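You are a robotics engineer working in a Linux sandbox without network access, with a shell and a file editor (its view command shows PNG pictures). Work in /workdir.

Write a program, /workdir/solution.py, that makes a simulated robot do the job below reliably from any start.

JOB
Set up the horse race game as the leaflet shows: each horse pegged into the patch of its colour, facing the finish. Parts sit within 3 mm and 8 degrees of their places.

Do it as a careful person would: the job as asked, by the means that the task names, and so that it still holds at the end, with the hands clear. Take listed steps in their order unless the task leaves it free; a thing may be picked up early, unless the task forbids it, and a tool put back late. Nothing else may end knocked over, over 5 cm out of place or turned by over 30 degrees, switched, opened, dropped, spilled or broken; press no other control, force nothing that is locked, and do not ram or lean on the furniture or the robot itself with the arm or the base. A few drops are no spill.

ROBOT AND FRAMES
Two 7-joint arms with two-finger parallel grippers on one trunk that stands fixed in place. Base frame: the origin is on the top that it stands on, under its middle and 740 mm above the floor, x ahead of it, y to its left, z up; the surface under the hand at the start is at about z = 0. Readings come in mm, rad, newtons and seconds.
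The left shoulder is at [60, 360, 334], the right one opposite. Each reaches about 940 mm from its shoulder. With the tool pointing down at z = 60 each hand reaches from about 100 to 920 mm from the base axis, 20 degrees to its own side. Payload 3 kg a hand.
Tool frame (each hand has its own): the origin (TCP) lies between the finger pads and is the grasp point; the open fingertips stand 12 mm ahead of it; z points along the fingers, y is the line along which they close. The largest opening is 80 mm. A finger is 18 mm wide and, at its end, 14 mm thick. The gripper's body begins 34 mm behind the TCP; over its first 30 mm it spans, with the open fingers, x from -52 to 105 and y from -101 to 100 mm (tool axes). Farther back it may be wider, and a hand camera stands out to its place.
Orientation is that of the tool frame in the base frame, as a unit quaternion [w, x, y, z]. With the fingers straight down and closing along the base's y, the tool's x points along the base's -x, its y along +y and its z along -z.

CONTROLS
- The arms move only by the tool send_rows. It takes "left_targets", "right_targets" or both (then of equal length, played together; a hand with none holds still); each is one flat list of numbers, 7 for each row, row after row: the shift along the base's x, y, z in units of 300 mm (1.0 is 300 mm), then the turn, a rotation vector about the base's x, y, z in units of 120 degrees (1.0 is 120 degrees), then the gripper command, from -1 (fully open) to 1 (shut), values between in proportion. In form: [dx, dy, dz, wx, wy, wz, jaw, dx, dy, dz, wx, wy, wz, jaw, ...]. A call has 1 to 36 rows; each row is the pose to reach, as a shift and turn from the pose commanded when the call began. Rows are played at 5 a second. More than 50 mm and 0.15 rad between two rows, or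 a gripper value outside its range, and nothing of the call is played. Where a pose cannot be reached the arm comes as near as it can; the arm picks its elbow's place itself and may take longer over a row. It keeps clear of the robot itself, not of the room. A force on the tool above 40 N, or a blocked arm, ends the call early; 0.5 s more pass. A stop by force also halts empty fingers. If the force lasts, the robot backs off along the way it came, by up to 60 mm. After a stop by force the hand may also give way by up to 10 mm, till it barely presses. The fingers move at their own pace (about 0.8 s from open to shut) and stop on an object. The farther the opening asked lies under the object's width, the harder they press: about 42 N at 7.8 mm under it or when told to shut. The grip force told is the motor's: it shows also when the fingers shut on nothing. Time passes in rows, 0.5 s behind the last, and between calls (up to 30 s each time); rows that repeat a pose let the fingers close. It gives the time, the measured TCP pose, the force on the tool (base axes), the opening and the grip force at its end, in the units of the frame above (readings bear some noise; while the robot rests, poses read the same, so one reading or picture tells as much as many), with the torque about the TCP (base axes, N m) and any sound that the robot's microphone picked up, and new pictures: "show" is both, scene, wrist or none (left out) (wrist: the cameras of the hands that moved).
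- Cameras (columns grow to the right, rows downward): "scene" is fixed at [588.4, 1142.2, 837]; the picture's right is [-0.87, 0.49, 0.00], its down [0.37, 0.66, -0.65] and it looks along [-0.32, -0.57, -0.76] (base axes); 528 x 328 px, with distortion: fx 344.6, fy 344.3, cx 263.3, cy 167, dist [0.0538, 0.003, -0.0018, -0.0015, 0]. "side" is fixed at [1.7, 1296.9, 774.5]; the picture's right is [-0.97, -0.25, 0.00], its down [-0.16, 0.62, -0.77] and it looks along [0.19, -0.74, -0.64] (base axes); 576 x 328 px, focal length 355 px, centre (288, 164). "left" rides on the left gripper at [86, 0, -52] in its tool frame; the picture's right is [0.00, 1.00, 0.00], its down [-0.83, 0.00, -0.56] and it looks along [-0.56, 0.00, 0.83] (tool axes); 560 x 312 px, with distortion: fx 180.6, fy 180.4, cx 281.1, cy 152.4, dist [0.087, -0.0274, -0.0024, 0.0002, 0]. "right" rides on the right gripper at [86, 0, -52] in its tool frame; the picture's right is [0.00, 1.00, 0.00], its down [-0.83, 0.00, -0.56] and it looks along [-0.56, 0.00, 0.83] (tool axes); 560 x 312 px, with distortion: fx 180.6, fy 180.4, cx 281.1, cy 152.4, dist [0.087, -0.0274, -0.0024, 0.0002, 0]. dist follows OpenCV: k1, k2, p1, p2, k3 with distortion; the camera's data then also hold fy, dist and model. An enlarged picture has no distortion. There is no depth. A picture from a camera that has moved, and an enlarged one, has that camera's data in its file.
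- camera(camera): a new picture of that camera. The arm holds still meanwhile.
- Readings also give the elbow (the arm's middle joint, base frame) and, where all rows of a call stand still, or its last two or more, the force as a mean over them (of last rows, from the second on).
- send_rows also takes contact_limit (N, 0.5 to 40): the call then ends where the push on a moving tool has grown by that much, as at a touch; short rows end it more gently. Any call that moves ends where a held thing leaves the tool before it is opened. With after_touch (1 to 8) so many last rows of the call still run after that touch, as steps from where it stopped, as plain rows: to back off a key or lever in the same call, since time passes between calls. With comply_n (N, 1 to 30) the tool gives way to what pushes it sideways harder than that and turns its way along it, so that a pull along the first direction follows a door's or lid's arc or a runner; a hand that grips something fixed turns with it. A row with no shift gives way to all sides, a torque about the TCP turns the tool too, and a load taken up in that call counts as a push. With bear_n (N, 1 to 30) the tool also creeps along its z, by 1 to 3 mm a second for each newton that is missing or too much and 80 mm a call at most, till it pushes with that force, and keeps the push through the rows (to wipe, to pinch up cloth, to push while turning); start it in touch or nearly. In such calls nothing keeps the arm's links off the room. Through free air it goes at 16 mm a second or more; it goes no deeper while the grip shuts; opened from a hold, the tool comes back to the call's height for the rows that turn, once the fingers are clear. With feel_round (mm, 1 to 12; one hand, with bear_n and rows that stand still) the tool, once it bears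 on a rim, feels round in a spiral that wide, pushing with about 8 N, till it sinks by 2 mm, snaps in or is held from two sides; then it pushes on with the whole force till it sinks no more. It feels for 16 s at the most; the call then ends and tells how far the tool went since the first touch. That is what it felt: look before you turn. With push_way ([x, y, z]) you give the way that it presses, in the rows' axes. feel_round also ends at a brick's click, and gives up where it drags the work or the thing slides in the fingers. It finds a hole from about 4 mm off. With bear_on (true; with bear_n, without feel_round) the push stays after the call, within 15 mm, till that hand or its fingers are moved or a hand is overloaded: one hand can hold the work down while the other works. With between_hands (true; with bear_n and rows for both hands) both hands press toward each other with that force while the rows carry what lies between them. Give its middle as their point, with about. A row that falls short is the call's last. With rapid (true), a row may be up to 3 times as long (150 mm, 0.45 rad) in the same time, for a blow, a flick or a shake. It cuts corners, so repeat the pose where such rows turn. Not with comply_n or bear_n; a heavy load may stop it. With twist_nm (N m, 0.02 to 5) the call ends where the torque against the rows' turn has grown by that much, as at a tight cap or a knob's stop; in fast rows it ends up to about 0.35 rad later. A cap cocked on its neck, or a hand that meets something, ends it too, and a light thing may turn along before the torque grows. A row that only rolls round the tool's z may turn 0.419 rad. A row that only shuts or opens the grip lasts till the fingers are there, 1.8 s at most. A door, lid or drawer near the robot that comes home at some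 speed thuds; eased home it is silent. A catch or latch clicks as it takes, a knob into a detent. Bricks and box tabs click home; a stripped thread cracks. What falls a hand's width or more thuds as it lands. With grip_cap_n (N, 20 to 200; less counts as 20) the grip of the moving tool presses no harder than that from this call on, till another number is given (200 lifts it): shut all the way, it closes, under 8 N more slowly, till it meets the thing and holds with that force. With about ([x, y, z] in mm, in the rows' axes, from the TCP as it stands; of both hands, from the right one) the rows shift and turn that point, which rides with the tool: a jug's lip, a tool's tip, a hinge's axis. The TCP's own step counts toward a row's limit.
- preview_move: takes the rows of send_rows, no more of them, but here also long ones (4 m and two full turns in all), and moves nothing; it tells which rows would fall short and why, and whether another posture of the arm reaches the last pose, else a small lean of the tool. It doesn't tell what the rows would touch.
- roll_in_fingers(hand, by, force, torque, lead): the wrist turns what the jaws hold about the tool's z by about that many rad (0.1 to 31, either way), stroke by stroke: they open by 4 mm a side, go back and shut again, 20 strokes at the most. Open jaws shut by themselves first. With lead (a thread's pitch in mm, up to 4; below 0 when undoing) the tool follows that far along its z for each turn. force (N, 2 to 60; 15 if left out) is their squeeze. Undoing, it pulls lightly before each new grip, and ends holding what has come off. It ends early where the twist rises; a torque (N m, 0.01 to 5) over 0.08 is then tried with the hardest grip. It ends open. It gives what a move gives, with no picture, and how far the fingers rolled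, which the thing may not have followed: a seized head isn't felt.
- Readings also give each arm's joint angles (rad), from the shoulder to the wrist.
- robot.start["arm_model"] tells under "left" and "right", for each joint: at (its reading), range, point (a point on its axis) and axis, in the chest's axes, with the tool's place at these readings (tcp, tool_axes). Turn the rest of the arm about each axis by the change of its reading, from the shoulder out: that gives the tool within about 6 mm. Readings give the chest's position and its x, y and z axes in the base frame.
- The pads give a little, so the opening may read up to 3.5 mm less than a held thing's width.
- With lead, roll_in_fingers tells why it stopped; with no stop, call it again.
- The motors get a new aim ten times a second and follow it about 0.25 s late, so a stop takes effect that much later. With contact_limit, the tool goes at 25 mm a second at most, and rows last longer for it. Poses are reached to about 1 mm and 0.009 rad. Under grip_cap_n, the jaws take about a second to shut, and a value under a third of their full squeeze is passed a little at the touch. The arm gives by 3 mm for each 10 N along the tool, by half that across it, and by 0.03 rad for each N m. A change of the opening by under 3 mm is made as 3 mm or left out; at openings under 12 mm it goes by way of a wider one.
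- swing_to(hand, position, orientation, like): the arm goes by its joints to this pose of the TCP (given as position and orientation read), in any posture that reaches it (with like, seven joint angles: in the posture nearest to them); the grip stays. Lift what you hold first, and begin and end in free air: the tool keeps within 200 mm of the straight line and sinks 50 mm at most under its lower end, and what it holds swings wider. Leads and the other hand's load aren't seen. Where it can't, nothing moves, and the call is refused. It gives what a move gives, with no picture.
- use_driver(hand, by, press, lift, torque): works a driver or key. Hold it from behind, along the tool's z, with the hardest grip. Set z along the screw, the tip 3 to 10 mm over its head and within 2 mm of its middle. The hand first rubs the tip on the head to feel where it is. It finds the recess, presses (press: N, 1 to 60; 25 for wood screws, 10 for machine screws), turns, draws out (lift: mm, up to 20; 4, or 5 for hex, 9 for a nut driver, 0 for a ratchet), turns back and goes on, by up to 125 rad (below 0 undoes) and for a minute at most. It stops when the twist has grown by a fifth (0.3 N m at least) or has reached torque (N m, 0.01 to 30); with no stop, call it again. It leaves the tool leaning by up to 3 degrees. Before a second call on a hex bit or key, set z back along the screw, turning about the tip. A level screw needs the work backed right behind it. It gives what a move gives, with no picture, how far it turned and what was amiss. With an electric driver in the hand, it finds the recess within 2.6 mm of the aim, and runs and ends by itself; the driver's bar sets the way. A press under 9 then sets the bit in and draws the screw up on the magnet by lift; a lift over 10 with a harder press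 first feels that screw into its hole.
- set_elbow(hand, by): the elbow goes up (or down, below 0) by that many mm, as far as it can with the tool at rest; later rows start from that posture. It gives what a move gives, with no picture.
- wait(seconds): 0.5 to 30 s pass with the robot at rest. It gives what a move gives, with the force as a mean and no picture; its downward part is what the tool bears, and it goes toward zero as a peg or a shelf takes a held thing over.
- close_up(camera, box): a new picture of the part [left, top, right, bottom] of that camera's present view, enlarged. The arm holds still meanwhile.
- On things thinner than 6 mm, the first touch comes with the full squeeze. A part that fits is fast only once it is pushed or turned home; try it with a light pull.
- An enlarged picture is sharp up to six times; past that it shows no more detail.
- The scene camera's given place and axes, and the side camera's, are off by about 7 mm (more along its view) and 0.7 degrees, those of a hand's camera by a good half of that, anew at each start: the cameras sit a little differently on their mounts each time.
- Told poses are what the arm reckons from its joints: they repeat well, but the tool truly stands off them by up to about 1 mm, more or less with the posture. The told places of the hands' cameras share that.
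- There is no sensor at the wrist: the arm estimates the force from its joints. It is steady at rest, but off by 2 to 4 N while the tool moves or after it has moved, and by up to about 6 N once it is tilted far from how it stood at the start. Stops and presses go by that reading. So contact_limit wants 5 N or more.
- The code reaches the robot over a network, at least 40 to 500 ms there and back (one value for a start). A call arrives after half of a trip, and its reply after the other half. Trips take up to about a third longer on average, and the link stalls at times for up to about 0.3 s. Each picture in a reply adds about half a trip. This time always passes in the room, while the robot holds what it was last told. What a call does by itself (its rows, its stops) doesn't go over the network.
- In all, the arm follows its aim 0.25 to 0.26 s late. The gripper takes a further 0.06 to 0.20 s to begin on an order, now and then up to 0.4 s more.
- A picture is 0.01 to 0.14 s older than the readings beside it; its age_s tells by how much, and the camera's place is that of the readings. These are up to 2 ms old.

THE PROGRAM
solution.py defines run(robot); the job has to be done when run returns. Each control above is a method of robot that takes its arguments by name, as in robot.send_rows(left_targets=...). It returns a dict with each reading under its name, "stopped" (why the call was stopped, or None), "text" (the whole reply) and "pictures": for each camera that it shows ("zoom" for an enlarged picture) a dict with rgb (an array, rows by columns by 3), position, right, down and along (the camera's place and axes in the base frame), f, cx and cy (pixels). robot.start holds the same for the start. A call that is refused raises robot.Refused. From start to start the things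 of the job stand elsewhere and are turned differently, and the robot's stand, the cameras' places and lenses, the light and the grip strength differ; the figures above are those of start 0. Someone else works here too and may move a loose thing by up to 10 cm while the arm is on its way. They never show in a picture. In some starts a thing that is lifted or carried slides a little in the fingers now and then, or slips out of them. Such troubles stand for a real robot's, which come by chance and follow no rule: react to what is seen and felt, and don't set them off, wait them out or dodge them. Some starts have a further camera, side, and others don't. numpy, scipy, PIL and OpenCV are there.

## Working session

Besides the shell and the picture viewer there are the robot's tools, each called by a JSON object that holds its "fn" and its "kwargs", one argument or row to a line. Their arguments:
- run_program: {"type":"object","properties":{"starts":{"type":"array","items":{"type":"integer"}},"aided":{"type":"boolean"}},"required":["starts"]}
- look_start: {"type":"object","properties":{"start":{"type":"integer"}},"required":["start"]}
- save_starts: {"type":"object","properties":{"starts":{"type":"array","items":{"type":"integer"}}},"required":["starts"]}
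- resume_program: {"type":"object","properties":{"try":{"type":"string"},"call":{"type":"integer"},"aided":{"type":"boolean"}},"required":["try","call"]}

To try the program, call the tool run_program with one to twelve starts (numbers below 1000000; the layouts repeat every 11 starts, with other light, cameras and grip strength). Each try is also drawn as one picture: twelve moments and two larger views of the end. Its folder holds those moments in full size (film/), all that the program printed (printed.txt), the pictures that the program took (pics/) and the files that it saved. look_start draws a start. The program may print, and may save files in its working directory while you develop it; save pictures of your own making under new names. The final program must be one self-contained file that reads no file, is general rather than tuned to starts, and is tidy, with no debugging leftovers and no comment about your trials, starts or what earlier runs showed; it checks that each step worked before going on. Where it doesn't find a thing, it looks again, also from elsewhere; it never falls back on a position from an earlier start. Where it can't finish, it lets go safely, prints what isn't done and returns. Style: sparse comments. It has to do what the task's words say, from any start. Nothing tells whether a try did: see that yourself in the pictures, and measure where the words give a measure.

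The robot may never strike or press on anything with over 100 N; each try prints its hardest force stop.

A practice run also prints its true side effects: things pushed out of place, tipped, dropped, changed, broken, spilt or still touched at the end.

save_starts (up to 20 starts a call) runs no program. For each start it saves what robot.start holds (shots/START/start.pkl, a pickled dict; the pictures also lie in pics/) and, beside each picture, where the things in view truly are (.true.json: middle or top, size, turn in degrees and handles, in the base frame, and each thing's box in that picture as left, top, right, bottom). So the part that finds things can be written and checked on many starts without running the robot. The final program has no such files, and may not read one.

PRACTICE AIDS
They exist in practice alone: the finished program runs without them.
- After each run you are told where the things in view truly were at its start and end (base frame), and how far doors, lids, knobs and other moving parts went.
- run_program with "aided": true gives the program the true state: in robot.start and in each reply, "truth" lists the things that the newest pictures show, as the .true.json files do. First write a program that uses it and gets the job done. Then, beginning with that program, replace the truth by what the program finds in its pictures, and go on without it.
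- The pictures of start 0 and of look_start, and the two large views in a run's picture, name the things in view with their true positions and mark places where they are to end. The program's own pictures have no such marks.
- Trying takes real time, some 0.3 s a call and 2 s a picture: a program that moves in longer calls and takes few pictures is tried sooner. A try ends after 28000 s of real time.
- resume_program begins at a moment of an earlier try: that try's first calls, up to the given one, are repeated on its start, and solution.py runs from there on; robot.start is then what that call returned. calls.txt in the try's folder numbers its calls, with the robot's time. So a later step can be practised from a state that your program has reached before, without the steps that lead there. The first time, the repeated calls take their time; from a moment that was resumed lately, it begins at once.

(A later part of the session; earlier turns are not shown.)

```bash
cd /workdir; wc -l src/*; cat dev/mk.sh; cat src/a_geometry.py src/b_shapes.py src/b2_models.py src/c_kinematics.py
```

```text
   143 src/a_geometry.py
   119 src/b2_models.py
   157 src/b_shapes.py
   116 src/c_kinematics.py
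   114 src/d2_matching.py
   139 src/d_vision.py
   293 src/e_motion.py
   120 src/f_cell.py
   119 src/g_finding.py
   207 src/h_planning.py
   240 src/i_survey.py
   299 src/j_job.py
  2066 total
#!/bin/sh
cd /workdir; cat src/a_geometry.py src/b_shapes.py src/b2_models.py src/c_kinematics.py src/d_vision.py src/d2_matching.py src/g_finding.py src/e_motion.py src/f_cell.py src/h_planning.py src/i_survey.py src/j_job.py "$@" > solution.py
"""Sets up the horse race game: horses, fences, cup, posts and beam, in the leaflet's order."""
import functools
import heapq
import itertools
from collections import namedtuple

import cv2
import numpy as np
from scipy.optimize import least_squares
from scipy.spatial.transform import Rotation

# ---------------------------------------------------------------- geometry (mm, 4x4 poses)

EYE = np.eye(4)


def unit(v):
    v = np.asarray(v, float)
    return v / np.maximum(np.linalg.norm(v, axis=-1, keepdims=True), 1e-9)


def pose(R=np.eye(3), p=(0, 0, 0)):
    T = np.eye(4)
    T[:3, :3], T[:3, 3] = R, p
    return T


def shift(x=0.0, y=0.0, z=0.0):
    return pose(p=(x, y, z))


def turn(axis, degrees):
    return pose(Rotation.from_euler(axis, degrees, degrees=True).as_matrix())


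def twist(v):
    return pose(Rotation.from_rotvec(v[3:]).as_matrix(), v[:3])


def untwist(T):
    return np.r_[T[:3, 3], Rotation.from_matrix(T[:3, :3]).as_rotvec()]


def inv(T):
    return np.linalg.inv(T)


def apply(T, X):
    return X @ np.swapaxes(T[..., :3, :3], -1, -2) + (T[..., None, :3, 3] if T.ndim > 2 else T[:3, 3])


def frame(y, z, p):
    return pose(np.column_stack([np.cross(y, z), y, z]), p)


def heading(v):
    return np.degrees(np.arctan2(v[1], v[0]))


def angle(a, b):
    return np.degrees(np.arccos(np.clip(unit(a) @ unit(b), -1, 1)))


def lattice(*axes):
    return np.stack(np.meshgrid(*axes, indexing="ij"), -1).reshape(-1, len(axes)).astype(float)


def span(lo, hi, step):
    return np.linspace(lo, hi, max(2, int(np.ceil((hi - lo) / step)) + 1))


def dot(a, b):
    return (a * b).sum(-1)


class Box:
    def __init__(self, lo, hi, T=EYE):
        lo, hi = np.array(lo, float), np.array(hi, float)
        self.T, self.half = T @ shift(*(lo + hi) / 2), (hi - lo) / 2
        self.centre, self.extent = self.T[:3, 3], np.abs(self.T[:3, :3]) @ self.half

    def at(self, T):
        return Box(-self.half, self.half, T @ self.T)

    def grown(self, margin):
        return Box(-self.half - margin, self.half + margin, self.T)

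    def local(self, X):
        return (X - self.centre) @ self.T[:3, :3]

    def distance(self, X):
        d = np.abs(self.local(X)) - self.half
        return np.linalg.norm(np.maximum(d, 0), axis=-1) + np.minimum(d.max(-1), 0)

    def hides(self, X, eye):
        start = self.local(eye)
        ray = self.local(X) - start + 1e-9
        a, b = (-self.half - start) / ray, (self.half - start) / ray
        enter, leave = np.minimum(a, b).max(-1), np.maximum(a, b).min(-1)
        return (enter < leave) & (enter < 0.995) & (enter > 0)

    def skin(self, step):
        X = lattice(*(span(-h, h, step) for h in self.half))
        return apply(self.T, X[(np.abs(X) > self.half - 1e-6).any(1)])


class Ball:
    def __init__(self, centre, radius):
        self.centre, self.extent = np.array(centre, float), radius

    def grown(self, margin):
        return Ball(self.centre, self.extent + margin)

    def distance(self, X):
        return np.linalg.norm(X - self.centre, axis=-1) - self.extent

    def hides(self, X, eye):
        ray = X - eye
        nearest = np.clip(ray @ (self.centre - eye) / dot(ray, ray), 0, 1)
        return self.distance(eye + ray * nearest[..., None]) < 0


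def clearance(solids, X, cap=25.0):
    """Distance of points from the nearest solid, up to cap."""
    flat = X.reshape(-1, 3)
    gap = np.full(len(flat), float(cap))
    lo, hi = flat.min(0, initial=np.inf) - cap, flat.max(0, initial=-np.inf) + cap
    for solid in solids:
        if (solid.centre - solid.extent < hi).all() and (solid.centre + solid.extent > lo).all():
            near = (np.abs(flat - solid.centre) < solid.extent + cap).all(1)
            gap[near] = np.minimum(gap[near], solid.distance(flat[near]))
    return gap.reshape(X.shape[:-1])


def hidden(solids, X, eye):
    out = np.zeros(X.shape[:-1], bool)
    for solid in solids:
        ray = solid.centre - eye
        radius = np.linalg.norm(solid.extent)
        near = Ball(solid.centre, radius).hides(X, eye) if ray @ ray > radius ** 2 else ~out
        if near.any():
            out[near] |= solid.hides(X[near], eye)
    return out


# ---------------------------------------------------------------- shapes

# Edge rows: centre, tangent, the two face normals, rounding radius, role, polarity.
CREASE, SMOOTH, PAINT = range(3)
Piece = namedtuple("Piece", "edges skin colour contains")
X_AXIS, Y_AXIS, Z_AXIS = np.eye(3)
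ROUND = 24


def edge_rows(centres, tangent, first, second, radius=0.0, role=CREASE, polarity=0):
    columns = [np.broadcast_to(v, centres.shape) for v in (centres, tangent, first, second)]
    return np.hstack(columns + [np.broadcast_to(v, len(centres))[:, None] for v in (radius, role, polarity)])


def between(a, b, step):
    count = max(1, round(np.linalg.norm(b - a) / step))
    return a + (b - a) * (np.arange(count)[:, None] + .5) / count


def prism(outline, half, colour, rounding=0.0, step=1.6, y=0.0):
    """An anticlockwise outline in x and z, drawn out along y."""
    outline = np.array(outline, float)
    corners = np.c_[outline[:, 0], np.full(len(outline), y), outline[:, 1]]
    sides = unit(np.roll(corners, -1, 0) - corners)
    normals = np.cross(Y_AXIS, sides)
    edges, skin = [], []
    for a, b, side, normal, before in zip(corners, np.roll(corners, -1, 0), sides, normals, np.roll(normals, 1, 0)):
        rim = between(a, b, step)
        for face in (Y_AXIS, -Y_AXIS):
            edges.append(edge_rows(rim + face * (half - rounding) - normal * rounding, side, normal, face, rounding))
        if before @ side < 0:
            across = between(a - half * Y_AXIS, a + half * Y_AXIS, step) - (normal + before) * rounding
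            edges.append(edge_rows(across, Y_AXIS, normal, before, rounding, CREASE if normal @ before < .85 else SMOOTH))
        wall = (rim[:, None] + between(-half * Y_AXIS, half * Y_AXIS, step)).reshape(-1, 3)
        skin.append(np.hstack([wall, np.broadcast_to(normal, wall.shape)]))

    def contains(X):
        inside = np.zeros(X.shape[:-1], bool)
        for (x0, z0), (x1, z1) in zip(outline, np.roll(outline, -1, 0)):
            if z0 != z1:
                inside ^= ((z0 > X[..., 2]) != (z1 > X[..., 2])) & (X[..., 0] < x0 + (X[..., 2] - z0) * (x1 - x0) / (z1 - z0))
        return inside & (np.abs(X[..., 1] - y) < half)

    lo, hi = corners.min(0), corners.max(0)
    sheet = lattice(np.arange(lo[0] + step / 2, hi[0], step), [y], np.arange(lo[2] + step / 2, hi[2], step))
    sheet = sheet[contains(sheet)]
    skin += [np.hstack([sheet + face * half, np.broadcast_to(face, sheet.shape)]) for face in (Y_AXIS, -Y_AXIS)]
    return Piece(np.vstack(edges), np.vstack(skin), colour, contains)


def slab(x0, x1, z0, z1, half, colour, rounding=0.0, step=1.6):
    return prism([(x0, z0), (x1, z0), (x1, z1), (x0, z1)], half, colour, rounding, step)


def lathe(profile, colour, x=0.0, step=1.6):
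    """A profile of radius and height, from the bottom up, turned about z."""
    profile, origin = np.array(profile, float), x * X_AXIS
    slopes = unit(np.diff(profile, axis=0))

    def around(radial, height, angles):
        return np.c_[radial * np.cos(angles), radial * np.sin(angles), np.full(len(angles), height)]

    def circle(radius):
        return np.linspace(0, 2 * np.pi, max(6, round(2 * np.pi * radius / step)), endpoint=False)

    edges, skin, sectors = [], [], np.arange(8) * np.pi / 4
    for i, (a, b, (dr, dz)) in enumerate(zip(profile, profile[1:], slopes)):
        for r, z in between(a, b, step):
            skin.append(np.hstack([origin + around(r, z, circle(r)), around(dz, -dr, circle(r))]))
            if dz > .4:
                centres = np.tile(origin + (z + r * dr / dz) * Z_AXIS, (8, 1))
                edges.append(edge_rows(centres, around(dr, dz, sectors), around(dz, -dr, sectors - np.pi / 8),
                                       around(dz, -dr, sectors + np.pi / 8), r / dz, SMOOTH))
        er, ez = slopes[i - 1]
        if i and er * dz - ez * dr > 0:
            angles = circle(a[0])
            edges.append(edge_rows(origin + around(*a, angles), around(1, 0, angles + np.pi / 2), around(dz, -dr, angles),
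                                   around(ez, -er, angles), 0, CREASE if er * dr + ez * dz < .85 else SMOOTH))
    solid = prism(profile, 1, colour).contains

    def contains(X):
        radius = np.hypot(X[..., 0] - x, X[..., 1]) + 1e-3
        return solid(np.stack([radius, 0 * radius, X[..., 2]], -1))

    return Piece(np.vstack(edges), np.vstack(skin), colour, contains)


def stroke(a, b, normal, polarity=0, step=2.5):
    a, b = np.array(a, float), np.array(b, float)
    return edge_rows(between(a, b, step), unit(b - a), normal, normal, 0, PAINT, polarity)


def ring(centre, radius, count, upright=False):
    angles = np.linspace(0, 2 * np.pi, count, endpoint=False)
    out = np.c_[np.cos(angles), np.sin(angles), 0 * angles]
    normal = out if upright else Z_AXIS
    return edge_rows(centre + radius * out, np.cross(Z_AXIS, out), normal, normal, 0, PAINT)


class Shape:
    """Edges and coloured skin of a thing in its own frame, which has x along it and z up from its seat.

    Stances are the tilts at which it can rest, each with the range of headings worth trying.
    Turns is in how many headings it looks alike.
    """

    def __init__(self, pieces, stances, marks=(), paint=None, boxes=None, convex=False, turns=1):
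        self.stances, self.is_round = stances, turns == ROUND
        self.symmetries = np.array([turn("z", 360 * k / turns) for k in range(turns)])
        self.edges = np.vstack([p.edges for p in pieces] + list(marks))
        skin = np.vstack([p.skin for p in pieces])
        colours = np.concatenate([np.full(len(p.skin), p.colour, dtype="U8") for p in pieces])
        outer = ~np.any([p.contains(skin[:, :3] + .3 * skin[:, 3:]) for p in pieces], 0)
        self.skin, self.normals, self.colours = skin[outer, :3], skin[outer, 3:], colours[outer]
        if paint:
            paint(self.skin, self.normals, self.colours)
        self.lo, self.hi = self.skin.min(0), self.skin.max(0)
        self.centre, self.size = (self.lo + self.hi) / 2, np.linalg.norm(self.hi - self.lo)
        self.boxes = boxes or [Box(self.lo, self.hi)]
        self.hull = np.vstack([box.skin(max(9, self.size / 25)) for box in self.boxes])
        self.filled = None
        if not convex:
            axes = [np.arange(lo - .75, hi + 1, .5) for lo, hi in zip(self.lo, self.hi)]
            cells = lattice(*axes).reshape(*map(len, axes), 3)
            self.filled = np.any([p.contains(cells) for p in pieces], 0)

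    def corners(self, T=EYE, margin=0):
        return apply(T, lattice(*zip(self.lo - margin, self.hi + margin)))

    def offset(self, first, second):
        """How far the shape's ends lie apart between two poses."""
        ends = self.corners() * [not self.is_round, 0, 1]
        return np.linalg.norm(apply(first @ self.symmetries, ends) - apply(second, ends), axis=-1).max(1).min()

    def shades(self, X, eye):
        """Which points the shape itself hides from the eye."""
        if self.filled is None:
            return np.zeros(len(X), bool)
        ray = unit(eye - X) + 1e-9
        depth = np.maximum((self.lo - X) / ray, (self.hi - X) / ray).min(1).clip(0)
        steps = X[:, None] + ray[:, None] * (depth[:, None] * np.linspace(0, 1, 28) ** 1.5)[..., None]
        cells = np.clip((steps - self.lo + 1) * 2, 0, np.array(self.filled.shape) - 1).astype(int)
        return self.filled[cells[..., 0], cells[..., 1], cells[..., 2]].any(1)

    def lines(self, eye):
        """Edges turned to the eye: points, tangents, outward normals, whether each is a sure one, and polarity."""
        centre, tangent, first, second = (self.edges[:, i:i + 3] for i in (0, 3, 6, 9))
        radius, role, polarity = self.edges[:, 12:].T
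        ray = unit(eye - centre - unit(first + second) * radius[:, None])
        a, b = dot(first, ray), dot(second, ray)
        contour = a * b < 0
        outward = unit(np.where(contour[:, None], first * np.abs(b)[:, None] + second * np.abs(a)[:, None], first + second))
        shown = contour | ((role != SMOOTH) & (np.minimum(a, b) > .12))
        points = centre + outward * radius[:, None]
        return points[shown], tangent[shown], outward[shown], (contour | (role == PAINT))[shown], polarity[shown]


PATCHES = {"yellow": (-132, 18), "blue": (-68, 54), "red": (-132, 90),
           "black": (-68, -90), "orange": (-132, -54), "purple": (-68, -18)}
BOARD_HEIGHT, BLOCK_HEIGHT, PEG, POST_HEIGHT = 22, 20, 10, 76
HORSE_OUTLINE = [
    (-28.7, 29.8), (-31, 27.9), (-24.9, 24.7), (-18, 25.9), (-17.6, 22.8), (-19.7, 18.9), (-24.3, 17.3),
    (-30.4, 11.9), (-28.6, 9.9), (-23.3, 14), (-18.1, 14.8), (-14.4, 16.5), (-14.8, 14), (-18.4, 11.8), (-21.4, 6),
    (-18.4, 6), (-16.2, 9.7), (-10.6, 12.3), (-7.4, 17.8), (-2, 16.6), (4.9, 16.7), (9.2, 13.4), (12.1, 11),
    (7.3, 7.7), (8.2, 6), (10.4, 6), (16.2, 10.4), (13.2, 15.9), (18.8, 15.4), (28.6, 9.2), (29.8, 11.6),
    (19.7, 19), (14.4, 20.4), (15, 24.1), (18.1, 29.1), (21.1, 29.1), (25.6, 25.3), (29.3, 24.7), (31, 27.2),
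    (27.6, 32.2), (24.2, 35.9), (23.4, 40), (21.2, 37.2), (16.2, 37.9), (17.3, 35.9), (11.6, 35.9), (13.1, 34.1),
    (7.5, 32.4), (4.4, 29.1), (-3.2, 27.7), (-10.4, 29.7), (-15.6, 29.1), (-19.2, 31), (-24.3, 31.6), (-29.7, 35.8)]


def peg(x=0.0):
    return lathe([(0, -PEG), (1.5, -PEG), (3, 1.5 - PEG), (3, 0), (0, 0)], "wood", x)


def horse_shape():
    label = [(-6, 17), (6, 17), (6, 27), (-6, 27)]
    marks = [stroke((a[0], 5 * s, a[1]), (b[0], 5 * s, b[1]), s * Y_AXIS, 0, 1.6)
             for s in (1, -1) for a, b in zip(label, label[1:] + label[:1])]

    def paint(X, normals, colours):
        colours[(np.abs(normals[:, 1]) > .5) & (np.abs(X[:, 0]) < 6.5) & (np.abs(X[:, 2] - 22) < 5.5)] = ""

    boxes = [Box((-31, -5, 9), (31, 5, 36)), Box((12, -5, 36), (26, 5, 40)), Box((-25, -6.5, 0), (25, 6.5, 9)),
             Box((-19, -3, -PEG), (19, 3, 0))]
    pieces = [prism(HORSE_OUTLINE, 5, "own"), slab(-25, 25, 0, 6, 6.5, "wood", .8), peg(-16), peg(16)]
    return Shape(pieces, {0: 360, 93: 360, -93: 360}, marks, paint, boxes)


def fence_shape():
    posts = [slab(x - 5, x + 5, 0, 30, 5, "own", .8, 2) for x in (-48, 0, 48)]
    rails = [slab(-56, 56, z, z + 7, 4, "own", .8, 2) for z in (8.5, 21.5)]
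    boxes = [Box((-56, -5, 8), (56, 5, 30))] + [Box((x - 5, -5, z), (x + 5, 5, 8)) for x, z in ((-48, -PEG), (0, 0), (48, -PEG))]
    return Shape(posts + rails + [peg(-48), peg(48)], {0: 180, 90: 360}, boxes=boxes, turns=2)


def cup_shape():
    profile = [(0, 0), (11, 0), (11, 4.5), (4, 7), (4, 15), (11, 22), (13, 40), (11.5, 40), (9.7, 23), (0, 19)]
    boxes = [Box((-12, -12, 18), (12, 12, 40)), Box((-10, -10, 0), (10, 10, 6)), Box((-3, -3, -PEG), (3, 3, 18))]
    return Shape([lathe(profile, "own"), peg()], {0: 0, 87: 360, 180: 0}, boxes=boxes, turns=ROUND)


def post_shape():
    bands, top = np.linspace(14.6, 70.6, 6), POST_HEIGHT
    shaft = lathe([(0, 0), (9, 0), (9, 4), (7, 6), (7, top), (0, top)], "white")
    tip = lathe([(0, top), (3, top), (3, top + 8.5), (1.5, top + PEG), (0, top + PEG)], "wood")

    def paint(X, normals, colours):
        colours[np.searchsorted(bands, X[:, 2]) % 2 == 1] = "own"

    boxes = [Box((-7, -7, 0), (7, 7, top)), Box((-3, -3, -PEG), (3, 3, top + PEG))]
    marks = [ring(z * Z_AXIS, 7, 24, upright=True) for z in bands]
    return Shape([shaft, tip, peg()], {0: 0, 91.6: 360}, marks, paint, boxes, turns=ROUND)


def beam_shape():
    def paint(X, normals, colours):
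        colours[(np.abs(normals[:, 1]) > .5) & (np.abs(X[:, 0]) < 64)] = ""

    return Shape([slab(-134, 134, 0, 26, 8, "own", 1.2, 2)], {0: 180, 90: 180}, paint=paint, convex=True, turns=2)


def block_shape(length, width):
    return Shape([slab(-length / 2, length / 2, -BLOCK_HEIGHT, 0, width / 2, "own", 1.5, 4)], {0: 180}, convex=True, turns=2)


def leaflet_shape():
    """The lowest strip of the sheet with its two pictures; the boxes take in the whole stand."""
    lean = turn("y", -62)
    outline = apply(lean, np.array([(0, 0, -3), (100, 0, -3), (100, 0, 0), (0, 0, 0.)]))[:, ::2]
    pictures = [[(16, -56), (84, -56), (84, -146), (16, -146)], [(15, 130), (56, 152), (73, 84), (43, 50)]]
    marks = [stroke(*apply(lean, np.c_[[a, b], [0, 0]]), lean[:3, 2])
             for corners in pictures for a, b in zip(corners, corners[1:] + corners[:1])]

    def paint(X, normals, colours):
        sheet = X @ lean[:3, :2]
        for corners in pictures:
            colours[[cv2.pointPolygonTest(np.float32(corners), tuple(point), False) > 0 for point in sheet]] = "own"

    boxes = [Box((0, -210, -3), (300, 210, 0), lean), Box((0, -210, 0), (193, 210, 4)), Box((70, -210, 0), (193, 210, 125))]
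    return Shape([prism(outline, 210, "", 0, 4)], {0: 40}, marks, paint, boxes, convex=True)


def board_shape():
    holes = ([(x, y) for x in range(-148, 77, 32) for y in range(-90, 91, 36)]
             + [(x, y) for x in (-152, -56, -24, 72, 116) for y in (-122, 122)] + [(158, 18)])
    marks = [ring(np.array([x, y, 0]), 3.6, 10) for x, y in holes]
    for y, s in itertools.product(range(-108, 109, 36), (1, -1)):
        marks.append(stroke((-175, y + .8 * s, 0), (102, y + .8 * s, 0), Z_AXIS, s, 6))
    for (x, y), s in itertools.product(PATCHES.values(), (1, -1)):
        marks.append(stroke((x - 24, y + 14 * s, 0), (x + 24, y + 14 * s, 0), Z_AXIS, 0, 4))
        marks.append(stroke((x + 28 * s, y - 10, 0), (x + 28 * s, y + 10, 0), Z_AXIS))
    marks += [stroke((x, -108, 0), (x, 108, 0), Z_AXIS, 0, 4) for x in (104, 116, 128)]
    marks += [stroke((104, y, 0), (128, y, 0), Z_AXIS, 0, 6) for y in range(-108, 109, 12)]

    def paint(X, normals, colours):
        top = normals[:, 2] > .5
        colours[top] = "green"
        track = top & (X[:, 0] < 128) & (np.abs(X[:, 1]) < 108)
        chequer = np.where(((X[track, 0] - 104) // 12 + X[track, 1] // 12) % 2, "black", "white")
        colours[track] = np.where(X[track, 0] > 104, chequer, "own")
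        for colour, centre in PATCHES.items():
            colours[top & (np.abs(X[:, :2] - centre) < (26, 12)).all(1)] = colour

    return Shape([slab(-180, 180, -BOARD_HEIGHT, 0, 136, "", 1.5, 4)], {0: 360}, marks, paint, convex=True)


BOARD, LEAFLET, BLOCKS = board_shape(), leaflet_shape(), (block_shape(175, 210), block_shape(130, 240))
HORSE, FENCE, CUP, POST, BEAM = horse_shape(), fence_shape(), cup_shape(), post_shape(), beam_shape()
PEG_REACH = {HORSE: 16, FENCE: 48, CUP: 0, POST: 0, BEAM: 122}

# The leaflet's steps: each part with its pose on the board, whose x points to the finish.
SLOTS = ([(f"{colour} horse", shift(*patch)) for colour, patch in PATCHES.items()]
         + [("fence", shift(x, y)) for y in (122, -122) for x in (-104, 24)] + [("cup", shift(158, 18))]
         + [("post", shift(116, y)) for y in (122, -122)] + [("beam", shift(116, 0, POST_HEIGHT - 1) @ turn("z", 90))])

# ---------------------------------------------------------------- arm and hand shapes

LINKS = [(0, 0, 0), (0, 0, -90), (0, 316, 90), (82.5, 0, 90), (-82.5, 384, -90), (0, 0, 90), (88, 207, 90)]
JOINT_SIGNS = {"left": [-1, 1, -1, -1, -1, -1, -1], "right": [1, 1, 1, -1, 1, -1, 1]}
JOINT_ZEROS = np.array([0, 0, 0, 0, 0, np.pi, np.pi])
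SWIVELS = np.radians([0, 180] + [s * a for a in (3, 7, 12, 19, 28, 40, 55, 70, 88, 108, 130, 155) for s in (1, -1)])
# Balls round the right arm's links: frame, centre, radius. The left arm is its mirror image.
BALLS = np.array([
    (0, 0, 0, -105, 66), (1, 0, 0, 0, 62), (1, 0, 0, 72, 62), (1, 0, 0, -72, 62),
    (2, 0, 0, -215, 66), (2, 0, 0, -145, 58), (2, 15, 0, -75, 62),
    (3, 0, 0, 55, 60), (3, 0, 0, -55, 60), (4, 0, 0, -290, 62), (4, 0, 0, -215, 58),
    (4, 0, 45, -150, 45), (4, 0, 85, -85, 38), (4, 0, 78, 0, 56), (5, 0, 0, 0, 55),
    (6, 0, 0, -250, 50), (6, 0, 0, -200, 48), (6, 0, 0, -150, 48)], float)
UPPER_ARM, ELBOW, WRIST = 4, 7, 13
PALM = [Box((-20, -102, -110), (21, 102, -40)), Box((-17, -96, -42), (17, 96, -34)),
        Box((-53, -17, -85), (-20, 17, -45)), Box((-14, -13, -28), (14, 13, 1), shift(86, 0, -52) @ turn("y", -34)),
        Box((20, -6, -98), (80, 6, -68)), Box((-36, -50, -152), (36, 92, -110))]
DOWNWARD = turn("y", 180)
CAMERA = frame(unit([-0.8268, 0, -0.5624]), unit([-0.5624, 0, 0.8268]), (86, 0, -52))
TABLE = Box((-1200, -2000, -100), (1200, 2000, 0))
TRUNK = [Ball((0, 0, z), 51) for z in (10, 40, 70)] + [
    Box((-125, -30, 80), (75, 30, 117)), Box((-22, -22, 0), (22, 22, 900), shift(-10, 0, 115) @ turn("y", -13))]
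COLUMNS = [Ball((60, y, z), r) for y in (-360, 360) for z, r in ((0, 78), (40, 75), (80, 70), (125, 64), (170, 60))]
FEET = [Box((-94, y - w, 0), (60, y + w, z)) for y in (-360, 360) for w, z in ((95, 25), (70, 110))]
STAND = TRUNK + COLUMNS + FEET
# The robot keeps this far from its own parts.
KEEP_OFF = ([solid.grown(4) for solid in TRUNK] + [solid.grown(8) for solid in FEET]
            + [Ball((60, y, z), 96) for y in (-354, 354) for z in (0, 35, 70, 105, 140)])


def fingers(width):
    w = width / 2
    halves = [((-9, w, -6), (9, w + 15, 12)), ((-10, w + 9, -15), (10, w + 21, -6)),
              ((-11, w + 10, -34), (11, w + 27, -15))]
    return [Box(lo, hi, turn("z", a)) for lo, hi in halves for a in (0, 180)]


PALM_POINTS = np.vstack([b.skin(s) for b, s in zip(PALM, (13, 9, 16, 14, 20, 30))])
PALM_CORNERS = np.vstack([b.skin(36) for b in PALM])


def hand_points(width, fine=True):
    if fine:
        return np.vstack([PALM_POINTS] + [b.skin(6.5) for b in fingers(width)])
    return np.vstack([PALM_CORNERS] + [b.skin(20) for b in fingers(width)])


HAND_COUNT = len(hand_points(80, fine=False))


class Chain:
    """Forward and inverse kinematics of one arm, in the joint angles that the robot tells."""

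    def __init__(self, start, side):
        model = start["arm_model"][side]
        self.shoulder = np.array(start["chest position"]) + model["point"][0]
        self.low, self.high = np.array(model["range"]).T
        self.signs = np.array(JOINT_SIGNS[side])
        self.centres = BALLS[:, 1:4] * [1, -1 if side == "left" else 1, 1]

    def frames(self, q):
        q = np.atleast_2d(q) * self.signs + JOINT_ZEROS
        T, out = shift(*self.shoulder), []
        for (a, d, alpha), t in zip(LINKS, q.T):
            Z = np.tile(shift(z=d), (len(t), 1, 1))
            Z[:, 0, 0], Z[:, 0, 1], Z[:, 1, 0], Z[:, 1, 1] = np.cos(t), -np.sin(t), np.sin(t), np.cos(t)
            ca, sa = np.cos(np.radians(alpha)), np.sin(np.radians(alpha))
            T = T @ np.array([[1, 0, 0, a], [0, ca, -sa, 0], [0, sa, ca, 0], [0, 0, 0, 1]]) @ Z
            out.append(T)
        return np.stack(out, 1)

    def balls(self, frames):
        F = frames[:, BALLS[:, 0].astype(int)]
        return (F[..., :3, :3] @ self.centres[..., None])[..., 0] + F[..., :3, 3]

    def postures(self, T):
        """All sampled postures for tool poses T (n, 4, 4): (n, k, 7), nan where there is none."""
        x7, y7, z7, p = (T[:, None, :3, i] for i in range(4))
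        out = (p - 207 * z7 - self.shoulder) * [1, 1, 0]
        out = unit(out) + [0, 0, -1] * dot(unit(out), z7)[..., None]
        q7 = np.arctan2(-dot(out, y7), dot(out, x7)) + np.tile(SWIVELS, 4)
        bend, flip = (np.repeat(s, len(SWIVELS)) for s in ([1, -1, 1, -1], [1, 1, -1, -1]))
        cos, sin = (lambda a: np.cos(a)[..., None]), (lambda a: np.sin(a)[..., None])
        x6, y6 = x7 * cos(q7) - y7 * sin(q7), -z7
        D = self.shoulder - (p - 207 * z7 - 88 * x6)
        upper, lower, lean = np.hypot(82.5, 316), np.hypot(82.5, 384), np.arctan2(384, -82.5)
        with np.errstate(invalid="ignore"):
            inner = np.arccos((upper ** 2 + lower ** 2 - dot(D, D)) / (2 * upper * lower))
            q4 = inner - lean - np.arctan2(316, -82.5)
            across, along = upper * np.cos(lean - inner) + 82.5, upper * np.sin(lean - inner) - 384
            dx, dy = dot(D, x6), dot(D, y6)
            q6 = np.arctan2(dx, dy) + bend * np.arccos(along / np.hypot(dx, dy))
            z5, x5 = x6 * sin(q6) + y6 * cos(q6), x6 * cos(q6) - y6 * sin(q6)
            x4 = (D - along[..., None] * z5) / across[..., None]
            q5 = np.arctan2(-dot(x5, np.cross(x4, z5)), dot(x5, x4))
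            x3, z3 = x4 * cos(q4) - z5 * sin(q4), x4 * sin(q4) + z5 * cos(q4)
            q2, q1 = flip * np.arccos(z3[..., 2]), np.arctan2(flip * z3[..., 1], flip * z3[..., 0])
            c1, s1 = np.cos(q1), np.sin(q1)
            q3 = np.arctan2(x3[..., 1] * c1 - x3[..., 0] * s1,
                            (x3[..., 0] * c1 + x3[..., 1] * s1) * np.cos(q2) - x3[..., 2] * np.sin(q2))
            q = (np.stack([q1, q2, q3, q4, q5, q6, q7], -1) - JOINT_ZEROS) * self.signs
            q = (q - self.low) % (2 * np.pi) + self.low
            q[~(self.slack(q) > 0.03).all(-1)] = np.nan
        return q

    def slack(self, q):
        return np.minimum(q - self.low, self.high - q)

    def strain(self, q):
        """How awkward postures are; infinite for none."""
        near_end = np.maximum(0, 1 - self.slack(q) / [.4, .3, .4, .2, .4, .3, .35]) ** 2
        stretched = np.maximum(0, 1.05 - q[..., 3]) ** 2 * 12
        cost = 2 * near_end.sum(-1) + stretched + q ** 2 @ [.05, .1, .5, 0, .3, 0, 0]
        return np.where(np.isnan(cost), np.inf, cost)
```

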